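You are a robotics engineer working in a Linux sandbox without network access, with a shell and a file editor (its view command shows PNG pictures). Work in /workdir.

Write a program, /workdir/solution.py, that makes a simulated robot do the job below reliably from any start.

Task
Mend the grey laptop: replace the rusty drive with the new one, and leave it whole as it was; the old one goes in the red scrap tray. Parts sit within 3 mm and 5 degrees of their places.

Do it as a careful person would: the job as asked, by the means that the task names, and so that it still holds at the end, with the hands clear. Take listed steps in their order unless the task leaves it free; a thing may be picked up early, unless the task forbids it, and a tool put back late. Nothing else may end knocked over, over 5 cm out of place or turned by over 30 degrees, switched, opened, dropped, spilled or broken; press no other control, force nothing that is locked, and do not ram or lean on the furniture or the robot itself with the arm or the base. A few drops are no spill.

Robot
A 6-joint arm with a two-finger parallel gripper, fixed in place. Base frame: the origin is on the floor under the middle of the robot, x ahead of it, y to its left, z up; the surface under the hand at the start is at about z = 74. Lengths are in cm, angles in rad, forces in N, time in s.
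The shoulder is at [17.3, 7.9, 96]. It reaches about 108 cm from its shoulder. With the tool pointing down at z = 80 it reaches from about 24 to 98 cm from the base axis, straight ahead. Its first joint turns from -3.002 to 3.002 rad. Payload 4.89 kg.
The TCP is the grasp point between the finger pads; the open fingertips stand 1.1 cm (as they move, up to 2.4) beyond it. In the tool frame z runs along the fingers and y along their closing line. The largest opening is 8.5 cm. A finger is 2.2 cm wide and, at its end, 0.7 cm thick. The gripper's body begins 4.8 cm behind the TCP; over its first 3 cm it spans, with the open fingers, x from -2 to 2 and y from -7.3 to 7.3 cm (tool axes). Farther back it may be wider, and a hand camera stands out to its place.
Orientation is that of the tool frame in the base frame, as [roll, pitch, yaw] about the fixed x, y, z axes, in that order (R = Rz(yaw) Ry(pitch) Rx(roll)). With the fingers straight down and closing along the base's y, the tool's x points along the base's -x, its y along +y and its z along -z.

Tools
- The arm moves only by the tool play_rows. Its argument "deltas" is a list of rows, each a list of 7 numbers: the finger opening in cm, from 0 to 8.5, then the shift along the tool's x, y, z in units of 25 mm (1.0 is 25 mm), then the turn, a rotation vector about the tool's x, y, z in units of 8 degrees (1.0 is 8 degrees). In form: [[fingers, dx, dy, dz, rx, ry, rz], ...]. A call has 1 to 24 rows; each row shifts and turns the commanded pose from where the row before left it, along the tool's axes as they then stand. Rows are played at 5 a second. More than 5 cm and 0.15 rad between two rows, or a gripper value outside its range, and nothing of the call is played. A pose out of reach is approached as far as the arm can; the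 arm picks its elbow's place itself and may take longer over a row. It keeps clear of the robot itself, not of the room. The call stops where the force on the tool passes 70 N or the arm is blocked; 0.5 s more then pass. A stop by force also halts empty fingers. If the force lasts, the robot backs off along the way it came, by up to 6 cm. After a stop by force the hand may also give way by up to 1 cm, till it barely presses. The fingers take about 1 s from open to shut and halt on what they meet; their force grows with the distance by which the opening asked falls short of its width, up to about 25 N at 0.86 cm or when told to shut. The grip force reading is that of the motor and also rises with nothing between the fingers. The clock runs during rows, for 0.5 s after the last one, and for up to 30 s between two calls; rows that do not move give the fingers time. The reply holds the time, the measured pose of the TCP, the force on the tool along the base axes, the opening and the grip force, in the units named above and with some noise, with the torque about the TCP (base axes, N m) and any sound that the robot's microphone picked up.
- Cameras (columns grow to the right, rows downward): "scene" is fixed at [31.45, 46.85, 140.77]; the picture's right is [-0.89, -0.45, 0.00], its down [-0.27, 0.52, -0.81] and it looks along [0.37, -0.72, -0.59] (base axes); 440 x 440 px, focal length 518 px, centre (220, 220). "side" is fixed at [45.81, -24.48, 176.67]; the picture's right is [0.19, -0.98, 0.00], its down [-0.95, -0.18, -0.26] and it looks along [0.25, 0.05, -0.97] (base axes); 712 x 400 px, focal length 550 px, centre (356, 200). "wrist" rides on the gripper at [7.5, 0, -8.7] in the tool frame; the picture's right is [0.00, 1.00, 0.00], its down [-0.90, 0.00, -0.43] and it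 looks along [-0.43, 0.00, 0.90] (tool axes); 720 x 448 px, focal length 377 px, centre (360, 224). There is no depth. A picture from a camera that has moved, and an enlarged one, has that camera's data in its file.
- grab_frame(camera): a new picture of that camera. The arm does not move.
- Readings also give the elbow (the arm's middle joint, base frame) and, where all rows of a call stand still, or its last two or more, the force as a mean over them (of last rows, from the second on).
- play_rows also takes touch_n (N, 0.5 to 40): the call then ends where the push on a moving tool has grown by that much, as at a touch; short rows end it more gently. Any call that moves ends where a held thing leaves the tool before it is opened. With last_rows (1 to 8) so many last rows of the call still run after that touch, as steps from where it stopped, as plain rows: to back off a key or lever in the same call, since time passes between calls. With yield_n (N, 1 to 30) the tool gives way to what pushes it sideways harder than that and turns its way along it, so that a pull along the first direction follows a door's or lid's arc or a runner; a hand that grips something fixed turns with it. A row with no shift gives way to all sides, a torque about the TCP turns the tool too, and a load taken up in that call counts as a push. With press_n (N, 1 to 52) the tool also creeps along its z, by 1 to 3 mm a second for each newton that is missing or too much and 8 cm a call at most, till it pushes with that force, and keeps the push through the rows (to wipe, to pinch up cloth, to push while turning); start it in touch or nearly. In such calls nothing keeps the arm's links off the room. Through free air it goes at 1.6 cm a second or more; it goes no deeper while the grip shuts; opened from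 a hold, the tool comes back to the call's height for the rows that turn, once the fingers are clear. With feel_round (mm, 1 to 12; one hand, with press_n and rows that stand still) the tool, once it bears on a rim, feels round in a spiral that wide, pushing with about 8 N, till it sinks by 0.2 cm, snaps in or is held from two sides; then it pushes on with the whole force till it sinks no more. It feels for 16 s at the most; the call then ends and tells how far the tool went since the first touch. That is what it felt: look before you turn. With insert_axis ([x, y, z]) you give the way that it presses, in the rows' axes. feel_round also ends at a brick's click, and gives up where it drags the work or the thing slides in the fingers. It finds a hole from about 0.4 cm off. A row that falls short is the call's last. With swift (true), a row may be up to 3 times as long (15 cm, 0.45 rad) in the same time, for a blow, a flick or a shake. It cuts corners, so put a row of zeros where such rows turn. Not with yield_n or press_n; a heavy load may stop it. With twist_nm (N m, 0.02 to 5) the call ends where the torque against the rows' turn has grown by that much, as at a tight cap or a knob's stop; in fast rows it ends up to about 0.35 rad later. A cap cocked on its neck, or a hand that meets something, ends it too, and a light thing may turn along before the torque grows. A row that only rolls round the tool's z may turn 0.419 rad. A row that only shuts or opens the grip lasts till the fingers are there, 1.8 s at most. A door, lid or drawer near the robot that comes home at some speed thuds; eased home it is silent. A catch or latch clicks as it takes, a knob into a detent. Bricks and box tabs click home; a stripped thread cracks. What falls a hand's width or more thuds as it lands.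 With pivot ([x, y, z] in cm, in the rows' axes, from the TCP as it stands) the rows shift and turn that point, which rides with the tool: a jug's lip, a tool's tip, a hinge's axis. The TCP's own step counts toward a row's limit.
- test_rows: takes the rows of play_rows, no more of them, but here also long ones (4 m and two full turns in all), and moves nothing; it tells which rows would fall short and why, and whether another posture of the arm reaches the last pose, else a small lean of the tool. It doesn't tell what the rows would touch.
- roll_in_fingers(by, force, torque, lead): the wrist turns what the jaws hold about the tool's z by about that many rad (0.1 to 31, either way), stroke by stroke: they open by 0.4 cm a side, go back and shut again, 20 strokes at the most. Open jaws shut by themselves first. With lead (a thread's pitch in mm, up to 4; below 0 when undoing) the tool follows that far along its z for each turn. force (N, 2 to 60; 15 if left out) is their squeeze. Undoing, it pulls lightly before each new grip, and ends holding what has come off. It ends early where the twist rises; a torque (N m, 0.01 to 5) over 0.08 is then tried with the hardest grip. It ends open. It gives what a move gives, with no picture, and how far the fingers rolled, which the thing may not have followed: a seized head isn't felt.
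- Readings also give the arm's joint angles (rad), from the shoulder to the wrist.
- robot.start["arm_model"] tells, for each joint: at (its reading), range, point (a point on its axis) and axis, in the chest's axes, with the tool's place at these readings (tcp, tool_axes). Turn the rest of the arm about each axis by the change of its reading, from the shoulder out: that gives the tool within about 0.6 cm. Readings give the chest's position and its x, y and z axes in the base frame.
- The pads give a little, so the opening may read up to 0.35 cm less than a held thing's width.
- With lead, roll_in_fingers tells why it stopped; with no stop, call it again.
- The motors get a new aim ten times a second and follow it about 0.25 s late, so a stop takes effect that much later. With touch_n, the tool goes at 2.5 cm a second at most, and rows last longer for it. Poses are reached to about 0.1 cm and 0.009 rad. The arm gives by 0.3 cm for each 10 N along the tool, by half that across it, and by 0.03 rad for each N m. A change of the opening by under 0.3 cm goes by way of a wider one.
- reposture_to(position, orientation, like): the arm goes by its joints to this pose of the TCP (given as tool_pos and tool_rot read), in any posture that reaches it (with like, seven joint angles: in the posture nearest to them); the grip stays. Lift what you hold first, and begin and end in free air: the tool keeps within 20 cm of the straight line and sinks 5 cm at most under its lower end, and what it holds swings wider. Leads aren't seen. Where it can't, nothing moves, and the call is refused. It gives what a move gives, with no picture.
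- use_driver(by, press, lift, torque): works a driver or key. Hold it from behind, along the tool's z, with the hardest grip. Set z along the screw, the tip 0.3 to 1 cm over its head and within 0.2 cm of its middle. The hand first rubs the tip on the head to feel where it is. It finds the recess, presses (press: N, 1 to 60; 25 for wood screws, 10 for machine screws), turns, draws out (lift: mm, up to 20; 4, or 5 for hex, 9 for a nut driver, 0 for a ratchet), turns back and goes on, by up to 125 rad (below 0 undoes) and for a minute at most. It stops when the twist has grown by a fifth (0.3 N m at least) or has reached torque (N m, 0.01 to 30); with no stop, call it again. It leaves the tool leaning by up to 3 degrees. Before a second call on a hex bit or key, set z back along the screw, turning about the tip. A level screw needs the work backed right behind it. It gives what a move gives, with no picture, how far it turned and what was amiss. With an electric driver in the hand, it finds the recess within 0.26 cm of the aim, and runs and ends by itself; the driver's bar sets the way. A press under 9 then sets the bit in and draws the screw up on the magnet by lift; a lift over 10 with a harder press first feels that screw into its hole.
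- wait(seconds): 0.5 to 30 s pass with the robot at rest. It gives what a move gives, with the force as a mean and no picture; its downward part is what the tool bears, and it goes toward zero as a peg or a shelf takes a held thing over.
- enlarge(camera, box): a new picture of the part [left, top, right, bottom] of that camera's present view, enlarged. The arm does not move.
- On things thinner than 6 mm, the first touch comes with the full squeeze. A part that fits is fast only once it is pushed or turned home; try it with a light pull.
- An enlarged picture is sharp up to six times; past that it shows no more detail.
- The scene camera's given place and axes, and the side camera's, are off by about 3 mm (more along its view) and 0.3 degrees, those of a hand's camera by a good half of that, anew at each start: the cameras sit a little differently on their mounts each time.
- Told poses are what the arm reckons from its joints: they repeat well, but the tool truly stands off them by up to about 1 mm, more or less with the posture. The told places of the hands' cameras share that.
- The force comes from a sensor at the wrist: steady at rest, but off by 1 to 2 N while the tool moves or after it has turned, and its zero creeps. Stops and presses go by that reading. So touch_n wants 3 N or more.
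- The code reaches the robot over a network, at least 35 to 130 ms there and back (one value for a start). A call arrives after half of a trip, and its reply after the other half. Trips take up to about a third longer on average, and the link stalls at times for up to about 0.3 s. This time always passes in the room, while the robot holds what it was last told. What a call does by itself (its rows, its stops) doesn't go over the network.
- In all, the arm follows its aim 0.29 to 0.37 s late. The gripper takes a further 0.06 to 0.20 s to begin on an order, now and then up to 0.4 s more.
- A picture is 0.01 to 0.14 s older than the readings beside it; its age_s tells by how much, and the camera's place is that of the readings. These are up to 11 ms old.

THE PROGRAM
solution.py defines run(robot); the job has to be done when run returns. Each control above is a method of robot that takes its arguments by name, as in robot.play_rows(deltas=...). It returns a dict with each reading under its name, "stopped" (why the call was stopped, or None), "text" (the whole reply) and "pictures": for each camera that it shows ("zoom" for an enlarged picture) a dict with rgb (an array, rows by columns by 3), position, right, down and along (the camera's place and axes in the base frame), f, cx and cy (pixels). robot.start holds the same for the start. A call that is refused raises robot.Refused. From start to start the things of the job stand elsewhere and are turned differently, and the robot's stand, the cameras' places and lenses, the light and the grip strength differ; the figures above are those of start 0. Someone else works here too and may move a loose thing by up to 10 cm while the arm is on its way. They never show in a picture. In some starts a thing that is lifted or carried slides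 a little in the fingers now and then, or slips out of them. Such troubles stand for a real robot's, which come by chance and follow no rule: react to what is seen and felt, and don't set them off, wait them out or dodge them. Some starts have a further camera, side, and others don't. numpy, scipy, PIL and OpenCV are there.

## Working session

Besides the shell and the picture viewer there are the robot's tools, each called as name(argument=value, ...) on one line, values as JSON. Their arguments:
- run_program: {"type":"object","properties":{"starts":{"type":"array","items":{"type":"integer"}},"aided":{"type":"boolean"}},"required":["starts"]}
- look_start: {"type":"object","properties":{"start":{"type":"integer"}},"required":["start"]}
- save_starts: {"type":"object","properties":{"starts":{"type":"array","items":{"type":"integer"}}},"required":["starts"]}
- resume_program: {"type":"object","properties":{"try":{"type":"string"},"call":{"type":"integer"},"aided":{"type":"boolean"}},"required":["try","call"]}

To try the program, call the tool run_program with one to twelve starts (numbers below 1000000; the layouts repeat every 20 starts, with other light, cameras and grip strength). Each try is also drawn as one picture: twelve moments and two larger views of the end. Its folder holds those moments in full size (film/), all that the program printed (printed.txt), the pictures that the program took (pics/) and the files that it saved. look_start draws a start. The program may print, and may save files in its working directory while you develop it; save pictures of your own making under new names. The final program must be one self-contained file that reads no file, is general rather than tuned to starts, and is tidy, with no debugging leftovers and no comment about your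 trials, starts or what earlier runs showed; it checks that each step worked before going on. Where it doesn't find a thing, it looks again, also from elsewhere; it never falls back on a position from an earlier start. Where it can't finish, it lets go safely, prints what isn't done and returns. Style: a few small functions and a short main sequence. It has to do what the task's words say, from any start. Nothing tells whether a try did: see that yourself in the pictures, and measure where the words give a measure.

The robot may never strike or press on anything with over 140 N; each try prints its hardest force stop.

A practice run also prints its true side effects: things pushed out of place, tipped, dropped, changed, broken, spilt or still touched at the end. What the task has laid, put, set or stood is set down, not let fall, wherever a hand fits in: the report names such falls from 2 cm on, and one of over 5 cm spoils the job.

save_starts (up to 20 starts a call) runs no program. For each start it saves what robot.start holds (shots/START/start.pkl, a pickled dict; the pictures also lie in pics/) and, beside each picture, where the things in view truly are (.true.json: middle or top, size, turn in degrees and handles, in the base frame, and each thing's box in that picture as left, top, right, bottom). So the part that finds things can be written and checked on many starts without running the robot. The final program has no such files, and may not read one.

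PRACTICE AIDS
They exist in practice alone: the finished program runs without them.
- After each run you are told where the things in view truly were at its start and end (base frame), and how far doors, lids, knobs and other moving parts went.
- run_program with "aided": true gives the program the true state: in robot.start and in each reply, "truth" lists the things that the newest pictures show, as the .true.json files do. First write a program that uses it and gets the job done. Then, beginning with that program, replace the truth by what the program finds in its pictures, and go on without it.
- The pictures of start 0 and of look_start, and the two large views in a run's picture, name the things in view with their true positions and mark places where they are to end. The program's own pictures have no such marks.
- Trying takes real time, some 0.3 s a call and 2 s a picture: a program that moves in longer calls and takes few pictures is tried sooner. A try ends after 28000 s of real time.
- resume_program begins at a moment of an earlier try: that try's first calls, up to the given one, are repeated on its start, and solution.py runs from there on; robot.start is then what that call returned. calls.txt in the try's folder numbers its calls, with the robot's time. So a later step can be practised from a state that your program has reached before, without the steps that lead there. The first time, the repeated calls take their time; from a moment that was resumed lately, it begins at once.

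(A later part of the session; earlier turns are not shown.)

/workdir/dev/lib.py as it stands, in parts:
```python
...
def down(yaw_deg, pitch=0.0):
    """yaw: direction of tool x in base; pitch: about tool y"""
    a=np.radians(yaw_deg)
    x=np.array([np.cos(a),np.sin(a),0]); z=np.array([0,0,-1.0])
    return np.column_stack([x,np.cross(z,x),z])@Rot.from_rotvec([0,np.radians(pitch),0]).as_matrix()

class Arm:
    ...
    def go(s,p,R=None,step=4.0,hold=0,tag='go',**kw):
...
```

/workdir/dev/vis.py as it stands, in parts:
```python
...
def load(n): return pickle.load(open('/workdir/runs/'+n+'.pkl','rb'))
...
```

```bash
cd /workdir; ls runs; grep -h fine runs/006*/printed.txt runs/007*/printed.txt; grep -h reach runs/006*/printed.txt | cut -c1-150 | head -12; grep -E 'heard|stop stopped' runs/00[6-9]*/printed.txt | sed -E 's/ rot.* gap/ gap/; s/the force on the tool changed.*//' | cut -c1-220
```

```text
002_start1
003_start1
004_start1
005_start1
006_start13
006_start19
006_start2
006_start7
fine 0 [ 0.    0.03 -0.06] [ 2.3  1.2 -0.2]
fine 1 [0.   0.02 0.08] [ 2.3  1.2 -0.2]
fine 2 [-0.03  0.02 -0.07] [-10.5  -1.6  -0.2]
fine 3 [-0.02 -0.03  0.02] [ 2.3  1.2 -0.2]
fine 4 [-0.02 -0.02  0.01] [ 2.3  1.2 -0.2]
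fine 0 [-0.   -0.13  0.03] [ 0.2  9.1 -5.6]
fine 1 [-0.01  0.01 -0.05] [ 3.  -3.6  3.4]
fine 2 [0.01 0.04 0.05] [-5.5  1.1  3.4]
fine 3 [-0.02  0.04 -0.04] [ 2.8 -4.6 -5.6]
fine 4 [ 0.07  0.01 -0.02] [-4.5  0.9  3.4]
fine 0 [-0.08 -0.06 -0.05] [-0.7 -7.   1.4]
fine 1 [-0.    0.05  0.04] [-4.5  6.   1.4]
fine 2 [ 0.09 -0.01  0.03] [3.9 1.3 1.4]
fine 3 [-0.02  0.04 -0.06] [-1.9 -6.8  1.4]
fine 4 [-0.02  0.05  0.06] [3.9 1.3 1.4]
fine 0 [ 0.05  0.01 -0.01] [ 4.  -0.5 -0.1]
fine 1 [ 0.04  0.02 -0.02] [-3.9 -3.7 -0.1]
fine 2 [-0.03 -0.04  0.  ] [ 3.  -0.3 -0.1]
fine 3 [-0.03 -0.04  0.  ] [ 3.  -0.3 -0.1]
fine 4 [0.05 0.01 0.02] [-9.2  5.3 -0.1]
fine 0 [ 0.04 -0.05 -0.01] [ 1.8 -6.9 -5.3]
fine 1 [0.   0.05 0.01] [-1.7  1.9 -5.3]
fine 2 [-0.08  0.   -0.02] [-1.7  1.9  3.7]
fine 3 [ 0.03 -0.02  0.  ] [-1.7  1.9  3.7]
fine 4 [ 0.03 -0.03  0.  ] [ 1.8 -6.9 -5.3]
fine 0 [ 0.05  0.04 -0.05] [-0.4 -5.  -2.3]
fine 1 [-0.04 -0.04  0.06] [ 8.7 -1.7  6.7]
fine 2 [ 0.06 -0.01 -0.03] [-3.7  2.9 -2.3]
fine 3 [-0.08  0.03  0.06] [-3.7  2.9 -2.3]
fine 4 [ 0.04 -0.01 -0.03] [-0.2 -5.  -2.3]
fine 0 [-0.02 -0.01 -0.02] [-7.   0.8  0.2]
fine 1 [ 0.04  0.08 -0.03] [-7.   0.8  0.2]
fine 2 [-0.02 -0.    0.07] [7.1 1.2 0.2]
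fine 3 [-0.04  0.03 -0.02] [-0.3 -5.6  0.2]
fine 4 [ 0.05 -0.06 -0.01] [-1.7  6.7  0.1]
fine 0 [0.02 0.01 0.01] [-5.4  4.3  3.8]
fine 1 [-0.04 -0.05  0.  ] [ 1.5 -2.1 -7.2]
fine 2 [0.03 0.04 0.  ] [ 1.5 -2.1  3.8]
fine 3 [-0.04 -0.04  0.  ] [ 1.5 -2.1  1.8]
fine 4 [0.03 0.03 0.  ] [-5.4  4.3  3.8]
fine 0 [ 0.09 -0.02  0.94] [-3.4  3.2  4.8]
fine 1 [ 0.01  0.02 -1.67] [ 1.5 -2.1 -7.2]
fine 2 [-0.07  0.06  0.34] [ 0.7  3.  -0.2]
fine 3 [-0.03 -0.01  0.94] [3.7 2.8 1.8]
fine 4 [ 0.05 -0.05  0.94] [ 0.5 -2.   3.8]
fine 0 [0.05 0.04 0.03] [-1.9 -1.7 -1.1]
fine 1 [-0.03 -0.03  0.05] [ 4.9  3.8 -1.1]
fine 2 [ 0.02  0.02 -0.07] [-2.  -0.7 -0.1]
fine 3 [-0.06 -0.01  0.02] [-2.  -0.7 -2.1]
fine 4 [0.02 0.06 0.03] [-2.  -0.7 -0.1]
fine 0 [-0.04 -0.06  0.02] [-5.5 -2.2  1.7]
fine 1 [0.05 0.02 0.01] [-5.5 -2.2  1.7]
fine 2 [-0.04 -0.02 -0.1 ] [ 3.5  2.1 -8.3]
fine 3 [0.06 0.03 0.  ] [1.5 2.1 1.7]
fine 4 [-0.04 -0.02  0.11] [3.5 2.1 1.7]
fine 0 [-0.    0.   -0.03] [ 8.8 -4.7  1.7]
fine 1 [ 0.03 -0.07 -0.04] [-3.6 -0.1  1.7]
fine 2 [-0.02  0.01  0.08] [-3.6 -0.1  1.7]
fine 3 [-0.01  0.01 -0.02] [ 4.5  4.1 -7.3]
fine 4 [-0.01  0.01 -0.01] [-3.6 -0.1  1.7]
view t 53.5 pos [71.92, -49.69, 84.48] rot [-3.114, -0.387, 2.88] F [-0.1, 1.3, 0.2] T [-0.11, -0.06, 0.06] gap 8.51 0.0 stop None ['out of reach, app
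go t 54.7 pos [71.82, -49.58, 85.77] rot [-3.112, -0.386, 2.878] F [-0.1, 0.5, -0.3] T [0.01, -0.04, 0.04] gap 8.51 0.1 stop None ['out of reach, appr
view t 60.1 pos [69.53, -55.55, 85.47] rot [3.136, -0.335, 1.747] F [-1.5, -0.7, 1.1] T [0.21, -0.22, -0.17] gap 8.51 0.1 stop None ['out of reach, ap
go t 61.3 pos [69.42, -55.4, 87.11] rot [3.136, -0.335, 1.747] F [-1.3, -0.9, 0.9] T [0.25, -0.19, -0.17] gap 8.51 0.0 stop None ['out of reach, appro
view t 67.5 pos [71.19, -53.5, 84.75] rot [-3.14, -0.36, -3.136] F [-1.0, 0.6, 0.3] T [-0.05, -0.18, 0.07] gap 8.51 0.0 stop None ['out of reach, appr
go t 68.7 pos [70.99, -53.41, 86.85] rot [-3.14, -0.358, -3.136] F [-0.4, 1.6, 0.0] T [-0.18, -0.09, 0.11] gap 8.51 0.1 stop None ['out of reach, appr
view t 240.4 pos [72.89, -28.25, 85.04] rot [-3.137, -0.811, 3.134] F [0.8, 1.0, 0.3] T [-0.05, -0.07, 0.21] gap 8.48 0.1 stop None ['out of reach, ap
go t 241.5 pos [72.58, -28.24, 87.01] rot [-3.136, -0.808, 3.135] F [0.9, 1.6, -0.5] T [-0.09, 0.03, 0.25] gap 8.48 0.1 stop None ['out of reach, appr
reach 90 79.5 {'stopped': None, 'text': 'every row is in reach', 'every row is in reach': '', 'truth': [{'name': 'grey laptop', 'centre': [71.2, -23.2
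reach 90 82.5 {'stopped': None, 'text': 'every row is in reach', 'every row is in reach': '', 'truth': [{'name': 'grey laptop', 'centre': [71.2, -23.2
reach 90 86 {'stopped': None, 'text': 'every row is in reach', 'every row is in reach': '', 'truth': [{'name': 'grey laptop', 'centre': [71.2, -23.2, 
reach 91 79.5 {'stopped': None, 'text': 'every row is in reach', 'every row is in reach': '', 'truth': [{'name': 'grey laptop', 'centre': [71.2, -23.2
runs/006_start13/printed.txt:go t 107.1 pos [79.51, -24.84, 81.7] gap 4.93 34.6 stop None ['mean force: [0.4, 3.24, -3.23]', 'heard: pop']
runs/006_start13/printed.txt:down t 115.6 pos [48.3, -13.99, 77.44] gap 4.93 34.9 stop stopped in row 8: 
runs/006_start13/printed.txt:go t 178.6 pos [66.36, -26.44, 81.99] gap 1.2 34.5 stop None ['mean force: [-1.83, -2.31, -0.45]', 'heard: pop']
runs/006_start13/printed.txt:down t 188.0 pos [50.24, 13.96, 76.74] gap 1.2 34.2 stop stopped in row 11: 
runs/006_start13/printed.txt:go t 265.4 pos [64.21, -30.96, 80.89] gap 0.99 34.8 stop None ['mean force: [-0.94, 0.36, -1.38]', 'heard: pop']
runs/006_start13/printed.txt:down t 273.8 pos [72.51, 6.0, 77.96] gap 0.99 35.0 stop stopped in row 8: 
runs/006_start19/printed.txt:go t 112.4 pos [79.78, -13.66, 81.75] gap 4.92 21.6 stop None ['mean force: [-1.72, 2.76, -7.35]', 'heard: pop']
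runs/006_start19/printed.txt:down t 121.1 pos [48.24, -3.92, 77.46] gap 4.92 21.3 stop stopped in row 8: 
runs/006_start19/printed.txt:go t 185.0 pos [67.47, -18.26, 82.02] gap 1.2 22.0 stop None ['mean force: [1.34, -3.21, 3.77]', 'heard: pop']
runs/006_start19/printed.txt:down t 194.9 pos [50.14, 23.97, 76.75] gap 1.2 22.1 stop stopped in row 11: 
runs/006_start19/printed.txt:go t 272.8 pos [66.42, -23.08, 80.92] gap 1.0 22.1 stop None ['mean force: [-0.25, 0.14, -1.54]', 'heard: pop']
runs/006_start19/printed.txt:down t 282.0 pos [72.19, 16.09, 77.87] gap 1.0 21.9 stop stopped in row 11: 
runs/006_start2/printed.txt:go t 119.7 pos [71.45, -16.44, 81.8] gap 4.88 20.4 stop None ['mean force: [3.42, -1.7, -1.7]', 'heard: pop']
runs/006_start2/printed.txt:down t 128.6 pos [48.23, -4.0, 77.38] gap 4.88 20.3 stop stopped in row 9: 
runs/006_start2/printed.txt:go t 196.7 pos [58.79, -19.92, 81.9] gap 1.2 20.5 stop None ['mean force: [-2.75, 1.37, -2.3]', 'heard: pop']
runs/006_start2/printed.txt:go t 199.2 pos [58.74, -19.69, 84.66] gap 0.0 15.7 stop stopped in row 1: the held thing left the tool; the commanded pose is now the measured one ['stopped in row 1: the held thing left the t
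runs/006_start2/printed.txt:down t 210.6 pos [50.31, 23.7, 76.42] gap 0.0 15.3 stop stopped in row 11: 
runs/006_start2/printed.txt:go t 299.0 pos [57.23, -24.46, 80.39] gap 0.05 0.0 stop stopped in row 3: the held thing left the tool; the commanded pose is now the measured one ['stopped in row 3: the held thing left the t
runs/006_start7/printed.txt:go t 109.3 pos [72.98, -8.16, 81.68] gap 4.89 23.8 stop None ['mean force: [0.2, -1.25, -0.01]', 'heard: pop']
runs/006_start7/printed.txt:down t 117.9 pos [38.29, 0.84, 77.42] gap 4.89 23.5 stop stopped in row 8: 
runs/006_start7/printed.txt:go t 180.8 pos [60.51, -12.62, 81.98] gap 1.2 24.2 stop None ['mean force: [0.18, 1.91, -3.08]', 'heard: pop']
runs/006_start7/printed.txt:down t 190.1 pos [40.24, 29.03, 76.74] gap 1.2 23.7 stop stopped in row 8: 
runs/006_start7/printed.txt:go t 267.4 pos [59.48, -17.45, 80.94] gap 0.99 23.7 stop None ['mean force: [-0.08, -0.91, -1.67]', 'heard: pop']
runs/006_start7/printed.txt:down t 276.5 pos [62.29, 21.09, 77.86] gap 0.99 23.6 stop stopped in row 11: grep: runs/007*/printed.txt: No such file or directory
```

```bash
cd /workdir; grep -h '^reach' runs/006_start7/printed.txt | cut -c1-130 | sed "s/{'stopped': None, 'text'://" | cut -c1-60; cat > dev/e6.py <<'E'
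def run(robot):
    a=Arm(robot); a.show=lambda tag:None
    p0=np.array([60,-25,85.]); R0=down(177)
    def err(p=p0,R=R0):
        l=a.last; Rm=Rot.from_euler('xyz',l['tool_rot']).as_matrix()
        return '%5.1f %5.1f %5.1f | %3.0f %3.0f %3.0f'%(*((np.array(l['tool_pos'])-p)*10),*(Rot.from_matrix(Rm@R.T).as_rotvec()*1000))
    f=open('log.txt','w')
    a.go(p0,R0,hold=2); print('arrive',err(),file=f)
    for i in range(5):
        a.last=robot.wait(seconds=1); print('wait',err(),file=f)
    for i in list(range(1,9))+list(range(7,-1,-1)):
        a.go(p0+[0.03*i,0,0],R0); print('x',i*.3,err(),file=f)
    for i in list(range(1,9))+list(range(7,-1,-1)):
        a.go(p0,Rot.from_euler('z',0.003*i).as_matrix()@R0); print('yaw',i*3,err(),file=f)
    for i in range(1,16):
        a.go(p0-[0,0,0.15*i],R0); print('z',round(i*1.5,1),err(a.p),file=f)
    rng=np.random.default_rng(0)
    for i in range(8):
        a.go(p0+rng.normal(size=3),Rot.from_rotvec(rng.normal(size=3)*0.04).as_matrix()@R0); a.go(p0,R0); e=err(); a.last=robot.wait(seconds=1); print('back',e,'  ',err(),file=f)
    for i in range(6):
        a.go(p0+[0,0,2],R0); a.go(p0,R0,step=0.5); e=err(); a.last=robot.wait(seconds=1); print('updown',e,'  ',err(),file=f)
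    f.close()
E
cat dev/lib.py dev/e6.py > solution.py
```

```text
reach 90 79.5  'every row is in reach', 'every row is in rea
reach 90 82.5  'every row is in reach', 'every row is in rea
reach 90 86  'every row is in reach', 'every row is in reach
reach 91 79.5  'every row is in reach', 'every row is in rea
reach 91 82.5  'every row is in reach', 'every row is in rea
reach 91 86  'every row is in reach', 'every row is in reach
reach 91.5 79.5  'every row is in reach', 'every row is in r
reach 91.5 82.5  'every row is in reach', 'every row is in r
reach 91.5 86  'every row is in reach', 'every row is in rea
reach 92 79.5  'every row is in reach', 'every row is in rea
reach 92 82.5  'every row is in reach', 'every row is in rea
reach 92 86  'would fall short: row 1 (row 1: joint 3 at its
reach 92.5 79.5  'every row is in reach', 'every row is in r
reach 92.5 82.5  'would fall short: row 1 (row 1: joint 3 at
reach 92.5 86  'would fall short: row 1 (row 1: joint 3 at i
reach 93 79.5  'would fall short: row 1 (row 1: joint 3 at i
reach 93 82.5  'would fall short: row 1 (row 1: joint 3 at i
reach 93 86  'would fall short: row 1 (row 1: joint 3 at its
```

run_program(starts=[7])

```text
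start 7: the program ran to its end; ended at 101 s after 95 calls; force stops 0; side effects: none; picture: runs/007_start7/film.png
truly, at the start (base frame, cm): grey laptop middle [64.5, -8.4, 76.1], turned -88.0 degrees; new drive middle [61.9, -33.6, 74.9], turned 143.0 degrees; grey bay cover middle [62.9, -13.9, 77.6], turned -88.0 degrees; slim battery middle [72.9, -8.0, 77.3], turned -88.0 degrees; rusty drive middle [59.5, -17.4, 76.1], turned -88.0 degrees; scrap top [62.3, 21.0, 74.4], turned -90.0 degrees; small memory module middle [68.8, -8.4, 75.6], turned -88.0 degrees
truly, at the end (base frame, cm): grey laptop middle [64.5, -8.4, 76.1], turned -88.0 degrees; new drive middle [61.9, -33.6, 74.9], turned 143.0 degrees; grey bay cover middle [62.9, -13.9, 77.6], turned -88.0 degrees; slim battery middle [72.9, -8.0, 77.3], turned -88.0 degrees; rusty drive middle [59.5, -17.4, 76.1], turned -88.0 degrees; scrap top [62.3, 21.0, 74.4], turned -90.0 degrees; small memory module middle [68.8, -8.4, 75.6], turned -88.0 degrees; leaflet middle [96.4, 1.8, 87.3], turned -94.0 degrees
```

```bash
cd /workdir; sed -E 's/([0-9]\.[0-9])[0-9]{5,}/\1/' runs/007_start7/log.txt
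```

```text
arrive   0.3   0.3   0.2 |   1  -4   2
wait   0.3   0.0   0.1 |   1  -4   2
wait   0.3   0.1   0.1 |   1  -4   2
wait   0.3   0.1   0.1 |   1  -4   2
wait   0.3   0.1   0.1 |   1  -4   2
wait   0.3   0.1   0.1 |   1  -4   2
x 0.3   0.3   0.1   0.1 |   1  -4   2
x 0.6   0.3   0.0   0.1 |   1  -4   2
x 0.8   1.7   0.6   0.3 |   1  -4   2
x 1.2   1.6   0.6   0.2 |   1  -4   2
x 1.5   1.6   0.6   0.2 |   1  -4   2
x 1.7   1.9  -0.5   0.0 |   1  -4   2
x 2.1   2.7   0.2   0.1 |   1  -4   2
x 2.4   2.7   0.2   0.1 |   1  -4   2
x 2.1   2.7   0.2   0.1 |   1  -4   2
x 1.7   2.0  -0.4  -0.1 |   1  -4   2
x 1.5   2.1  -0.4  -0.1 |   1  -4   2
x 1.2   1.5   0.8   0.0 |   1  -4   2
x 0.8   1.5   0.7   0.0 |   1  -4   2
x 0.6   0.7   0.0   0.2 |   1  -4   2
x 0.3   0.7   0.1   0.2 |   1  -4   2
x 0.0   0.7   0.1   0.2 |   1  -4   2
yaw 3   0.7   0.1   0.2 |   1  -4   2
yaw 6   0.7   0.1   0.2 |   1  -4   2
yaw 9   0.7   0.1   0.2 |   1  -3  11
yaw 12   0.7   0.1   0.2 |   1  -3  11
yaw 15   0.7   0.1   0.2 |   1  -3  11
yaw 18   0.7   0.1   0.2 |   1  -3  19
yaw 21   0.7   0.1   0.2 |   1  -3  19
yaw 24   0.7   0.1   0.2 |   1  -3  19
yaw 21   0.7   0.1   0.2 |   1  -3  19
yaw 18   0.7   0.1   0.2 |   1  -3  19
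yaw 15   0.7   0.1   0.2 |   1  -3  19
yaw 12   0.8   0.1   0.2 |   1  -3  11
yaw 9   0.7   0.1   0.2 |   1  -3  11
yaw 6   0.8   0.1   0.2 |   1  -3  11
yaw 3   0.8   0.1   0.2 |   1  -3   2
yaw 0   0.8   0.1   0.2 |   1  -3   2
z 1.5   0.7   0.1   0.3 |   1  -3   2
z 3.0   0.7  -0.1   0.1 |   1  -3   2
z 4.5   0.6   0.2   0.6 |   1  -3   2
z 6.0   0.7   0.3  -0.2 |   1  -3   2
z 7.5   0.7   0.0   0.3 |   1  -3   2
z 9.0   0.5   0.2  -0.1 |   1  -3   2
z 10.5   0.5   0.1   0.3 |   1  -3   2
z 12.0   0.8   0.3  -0.2 |   1  -3   2
z 13.5   0.6   0.3   0.3 |   1  -3   2
z 15.0   0.7   0.2  -0.2 |   1  -3   2
z 16.5   0.8   0.2   0.0 |   1  -3   2
z 18.0   0.6   0.2  -0.3 |   1  -2   2
z 19.5   0.6   0.3   0.3 |   1  -3   2
z 21.0   0.5   0.3   0.7 |   1  -3   2
z 22.5   0.6   0.4   0.1 |   1  -3   2
back   0.4  -0.3   0.2 |   1  -3   2      0.4  -0.2   0.1 |   1  -3   2
back   0.2  -0.3   0.4 |  -1  -4  -0     -0.2   0.5   0.4 |  -2  -4  -0
back  -0.2   0.5   0.4 |  -5   0  -2     -0.3   0.4   0.5 |  -6  -2  -4
back   0.2   0.3   0.0 |  -2  -2  -3      0.1   0.4  -0.1 |  -2  -2  -3
back   0.2   0.4   0.5 |   1  -0  -3      0.1   0.4   0.5 |   1  -0  -3
back   0.2   0.2   0.0 |  -2  -2  -0      0.1   0.2   0.1 |  -2  -2  -0
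back   0.4   0.0   0.2 |   3  -2   2      0.3  -0.1   0.2 |   3  -2   2
back   0.3   0.4  -0.1 |  -4   0   2      0.3   0.4   0.0 |  -3   2   2
updown   0.3   0.1   0.1 |  -3   2   2      0.3   0.1   0.4 |  -3   2   2
updown   0.4   0.2  -0.3 |  -3   2   2      0.4   0.2  -0.1 |  -3   2   2
updown   0.5   0.0   0.3 |  -3   2   2      0.5   0.0   0.5 |  -3   2   2
updown   0.5   0.1  -0.7 |  -3   2   2      0.4   0.1  -0.5 |  -3   2   2
updown   0.5   0.3   0.1 |  -3   2   2      0.5   0.3   0.3 |  -3   2   2
updown   0.4   0.2   0.2 |  -3   2   2      0.4   0.2   0.4 |  -3   2   2
```

```bash
cd /workdir/dev; cat > p0_head.py <<'E'
"""Mend the grey laptop: battery, cover and rusty drive out; new drive, cover and battery in.

Things are found by fitting models of their edges to the pictures.
Poses are 4 x 4 matrices in the base frame; lengths are in cm and angles in rad.
"""
from dataclasses import dataclass

import cv2
import numpy as np
from scipy import fft, ndimage
from scipy.optimize import least_squares
from scipy.spatial.transform import Rotation

inv, norm = np.linalg.inv, np.linalg.norm


# ---------------------------------------------------------------- poses

def pose(shift=(0, 0, 0), turn=(0, 0, 0)):
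    result = np.eye(4)
    result[:3, :3] = Rotation.from_rotvec(turn).as_matrix()
    result[:3, 3] = shift
    return result


def vector(at):
    """The shift and the rotation vector of a pose, as six numbers."""
    return np.r_[at[:3, 3], Rotation.from_matrix(at[:3, :3]).as_rotvec()]


def moved(at, points):
    return points @ at[:3, :3].T + at[:3, 3]


def raised(at, height):
    return pose((0, 0, height)) @ at


def heading(at):
    return np.arctan2(at[1, 0], at[0, 0])


def wrapped(angle):
    return (angle + np.pi) % (2 * np.pi) - np.pi


E
cat > p1_models.py <<'E'
# ---------------------------------------------------------------- models of the things

# How the inside of an edge differs from its outside, as weights on log(red, green, blue).
DARK, LIGHT = (-0.3, -0.4, -0.3), (0.3, 0.4, 0.3)
RED, GREEN, BLUE, YELLOW = (1, -1, 0), (-1, 1, 0), (-1, 0, 1), (1, 0.5, -1)
ROUGH, BOTH, FINE = 0, 1, 2  # an edge serves the first search, the last fit or both
EDGE = [("point", float, 3), ("normal", float, 3), ("tone", float, 3),
        ("foot", float), ("radius", float), ("use", int)]


def box(x0, x1, y0, y1):
    return np.array([(x0, y0), (x1, y0), (x1, y1), (x0, y1)], float)


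def edges(corners, z, tone, foot=None, radius=0.0, use=BOTH, trim=0.15, step=0.3, sides=None):
    """Points along an anticlockwise outline at height z.

    Where a wall faces the camera its edge shows at the height foot (nan: nowhere);
    radius is that of a rounded edge, and trim keeps the points away from the corners.
    """
    corners, rows = np.array(corners, float), []
    for i in sides or range(len(corners)):
        start, run = corners[i], corners[(i + 1) % len(corners)] - corners[i]
        length = norm(run) - 2 * trim
        out = np.array([run[1], -run[0], 0]) / norm(run)
        count = max(1, round(length / step))
        for along in trim + (np.arange(count) + 0.5) * length / count:
            point = np.r_[start + run * along / norm(run), z - radius] - radius * out
            rows.append((point, out, tone, z if foot is None else foot, radius, use))
    return np.array(rows, EDGE)


def hole(x, y, z):
    angles = np.arange(8) * np.pi / 4
    return edges(np.c_[x + 0.26 * np.cos(angles), y + 0.26 * np.sin(angles)], z, DARK, trim=0)


def slots(x0, x1, y0, y1, z, count, width):
    return np.concatenate([edges(box(x - width / 2, x + width / 2, y0, y1), z, DARK, use=FINE, trim=0, step=1.3)
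                           for x in np.linspace(x0, x1, count)])


E
cat > models0.py <<'E'
from core import *
TOP=3.25
nan=np.nan
COVER_OUT=[(-8,-5.95),(11,-5.95),(11,3.55),(0.5,3.55),(0.5,10.55),(-8,10.55)]
# name: (kind, args, kwargs)
def drive(tone): return dict(
  body=('e',box(-4.95,4.95,-3.6,3.6),0.95,(0.5,0,0.5),dict(foot=nan,use=ROUGH,step=0.5)),
  handle=('e',box(-0.5,0.5,-1.9,1.9),1.75,DARK,dict(foot=1.0,radius=0.1,step=0.2)),
  tab=('e',box(-5,-4.3,-2,2),0.98,BLUE,dict(foot=nan,step=0.2)),
  block=('e',box(1.2,4.55,0.85,2.65),0.97,tone,dict(step=0.2)))
M=dict(
 laptop=dict(
  body=('e',[(-16,-11),(16,-11),(16,11),(7,11),(-7,11),(-16,11)],TOP,RED,dict(foot=nan,trim=1,step=0.6,sides=(0,1,2,4,5),radius=0.05)),
  label=('e',box(-13.3,-5.7,-0.6,3.0),TOP,DARK,{}),
  code=('e',box(-13,-7.9,-0.45,0.55),TOP,LIGHT,dict(use=FINE)),
  note=('e',[(-11.4,-6.75),(-6.35,-6.35),(-6.6,-3.35),(-11.6,-3.75)],TOP,YELLOW,{}),
  h1=('h',-15,-10.1),h2=('h',-5.5,-10.1),h3=('h',-5.5,5),h4=('h',6.1,1),h5=('h',-15,10.1),h6=('h',15,10.1),
  v1=('s',9.2,14.3,1.25,5.0,TOP,13,0.16),v2=('s',-14.45,-8.95,6.2,9.45,TOP,14,0.16)),
 cover=dict(
  body=('e',COVER_OUT,0.15,RED,dict(foot=nan,step=0.5)),
  handle=('e',box(-0.6,0.6,-2.6,2.6),1.1,DARK,dict(foot=0.15,radius=0.15,step=0.2)),
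  v1=('s',6.1,9.7,-4.0,-1.5,0.15,11,0.16),v2=('s',-6.6,-1.1,5.6,8.1,0.15,16,0.16)),
 battery=dict(
  body=('e',box(-7.4,7.4,-2.45,2.45),2.1,DARK,dict(foot=nan,radius=0.15,trim=0.3)),
  code=('e',box(-3.65,1.65,-0.15,0.55),2.1,LIGHT,dict(step=0.2))),
 new=drive(GREEN),old=drive(RED),
 tray=dict(body=('e',box(-8.5,8.5,-6.5,6.5),2.2,RED,dict(foot=nan,trim=1.2,step=0.5,radius=0.1))))
def build(f):
    if f[0]=='e': return edges(*f[1:4],**f[4])
    if f[0]=='h': return hole(*f[1:],TOP)
    return slots(*f[1:])
E
cat > p2_vision.py <<'E'
# ---------------------------------------------------------------- vision

class Picture:
    """A picture with its camera's pose, and the parts of it that are known to be hidden."""

    def __init__(self, shot, mount=np.eye(4)):
        self.rgb = cv2.GaussianBlur(np.asarray(shot["rgb"], np.float32), (0, 0), 0.7) + 12
        self.focal, self.centre = shot["f"], np.array([shot["cx"], shot["cy"]]) - 0.5
        axes = Rotation.from_matrix(np.c_[shot["right"], shot["down"], shot["along"]])
        self.camera = pose(shot["position"], axes.as_rotvec()) @ mount
        self.clear = np.zeros(self.rgb.shape[:2], np.uint8)
        self.clear[4:-4, 4:-4] = 1

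    def project(self, points, mount=np.eye(4)):
        seen = moved(inv(self.camera @ mount), points)
        return self.centre + self.focal * seen[..., :2] / np.maximum(seen[..., 2:], 0.5)

    def hide(self, points):
        hull = cv2.convexHull(self.project(points).round().astype(np.int32))
        cv2.fillConvexPoly(self.clear, hull, 0)
        cv2.polylines(self.clear, [hull], True, 0, 9)


def sample(image, pixels):
    return cv2.remap(image, pixels.astype(np.float32), None, cv2.INTER_LINEAR, borderMode=cv2.BORDER_REPLICATE)


def contour(model, at, picture):
    """The model's edges that the picture can show, and their points as seen from its camera."""
    points, normal = model["point"].copy(), model["normal"]
    ray = moved(inv(at), picture.camera[:3, 3]) - points
    facing = (ray * normal).sum(1)
    across = ray[:, 2:] * normal - facing[:, None] * [0, 0, 1]
    across /= norm(across, axis=1, keepdims=True)
    wall = facing > model["radius"]
    points[wall, 2], across[wall] = model["foot"][wall], normal[wall]
    points += model["radius"][:, None] * across
    shown = np.isfinite(points[:, 2])
    shown &= sample(picture.clear, picture.project(moved(at, np.nan_to_num(points)))[None])[0] > 0
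    return shown, points


def match(model, at, picture, reach):
    """Seeks each edge within reach pixels: its point, its normal in the picture, where it is and whether it is there."""
    shown, points = contour(model, at, picture)
    points = np.nan_to_num(points)
    pixels = picture.project(moved(at, points))
    along = picture.project(moved(at, points + 0.01 * np.cross(model["normal"], [0, 0, 1]))) - pixels
    normal = along[:, ::-1] * [1, -1] / (norm(along, axis=1, keepdims=True) + 1e-9)
    steps = np.arange(-round(2 * reach) - 2, round(2 * reach) + 3) / 2
    colour = sample(picture.rgb, pixels[:, None] + steps[:, None] * normal[:, None])
    tone = (np.log(colour) * model["tone"][:, None]).sum(2)
    slope = tone[:, :-2] - tone[:, 2:]
    strength = slope * colour[:, 1:-1].mean(2)
    before, here, after = strength[:, :-2], strength[:, 1:-1], strength[:, 2:]
    peaks = (here >= before) & (here > after) & (slope[:, 1:-1] > 0.035)
    best = np.arange(len(points)), (peaks * here / (1 + (steps[2:-2] / reach) ** 2)).argmax(1)
    bend = np.maximum(2 * here[best] - before[best] - after[best], 1e-6)
    offset = steps[2:-2][best[1]] + np.clip(0.25 * (after[best] - before[best]) / bend, -0.5, 0.5)
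    return points, normal, pixels + offset[:, None] * normal, shown & peaks[best], shown


def tip_length(gap):
    """How far the fingertips stand beyond the TCP at an opening."""
    return np.sqrt(5.715 ** 2 - (gap / 2 - 0.55) ** 2) - 3.29


def finger_shapes(gap):
    """Convex shapes in the tool frame that hold the fingers and their links."""
    y, z = gap / 2, tip_length(gap)
    pad = [(1.15, y, z), (1.15, y + 0.75, z), (1.15, y, z - 3.9), (1.15, y + 0.75, z - 3.9),
           (0.8, y + 1.6, z - 0.5), (1.4, y + 2.3, z - 3.6)]
    link = [(1.4, y, z - 4.2), (2, y + 0.7, z - 3.7), (2, y + 3.4, z - 4.2), (2, y + 5.2, z - 8.5), (2, 0.5, -8)]
    return [np.array([(front * a, side * b, c) for a, b, c in shape for front in (-1, 1)])
            for shape in (pad, link) for side in (-1, 1)]


E
cat p0_head.py p1_models.py p2_vision.py > core.py
cat > data.py <<'E'
from core import *
import pickle,re
from PIL import Image
def loadpic(n,gap,mount=np.eye(4)):
    d=pickle.load(open('/workdir/runs/'+n+'.pkl','rb'))
    P=Picture(d,mount); P.name=n
    P.tool=pose(d['tool_pos'],Rotation.from_euler('xyz',d['tool_rot']).as_rotvec())
    for s in finger_shapes(gap): P.hide(moved(P.tool,s))
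    P.truth={t['name']:t for t in d['truth']}
    return P
def shade(P):
    im=np.clip(P.rgb-12,0,255); im=255*(im/255)**0.7
    e=cv2.morphologyEx(P.clear,cv2.MORPH_GRADIENT,np.ones((2,2)))>0
    im[e]=(255,128,0); return im.astype(np.uint8)
def mont(ims,n,f='/workdir/dev/v.png'):
    ims=ims+[ims[0]*0]*(-len(ims)%n)
    Image.fromarray(np.vstack([np.hstack(ims[i:i+n]) for i in range(0,len(ims),n)])).save(f)
E
cat > c.py <<'E'
from data import *
mont([shade(loadpic(n,g)) for n,g in [('006_start13/lapA0',8.5),('006_start7/bat_hover',4.9),('006_start19/cov_hover',1.2),('005_start1/new_hover',1.0),('006_start2/bat_above',6.5),('006_start13/cov_at',3)]],2)
E
python3 c.py
```

```text
(no output)
```

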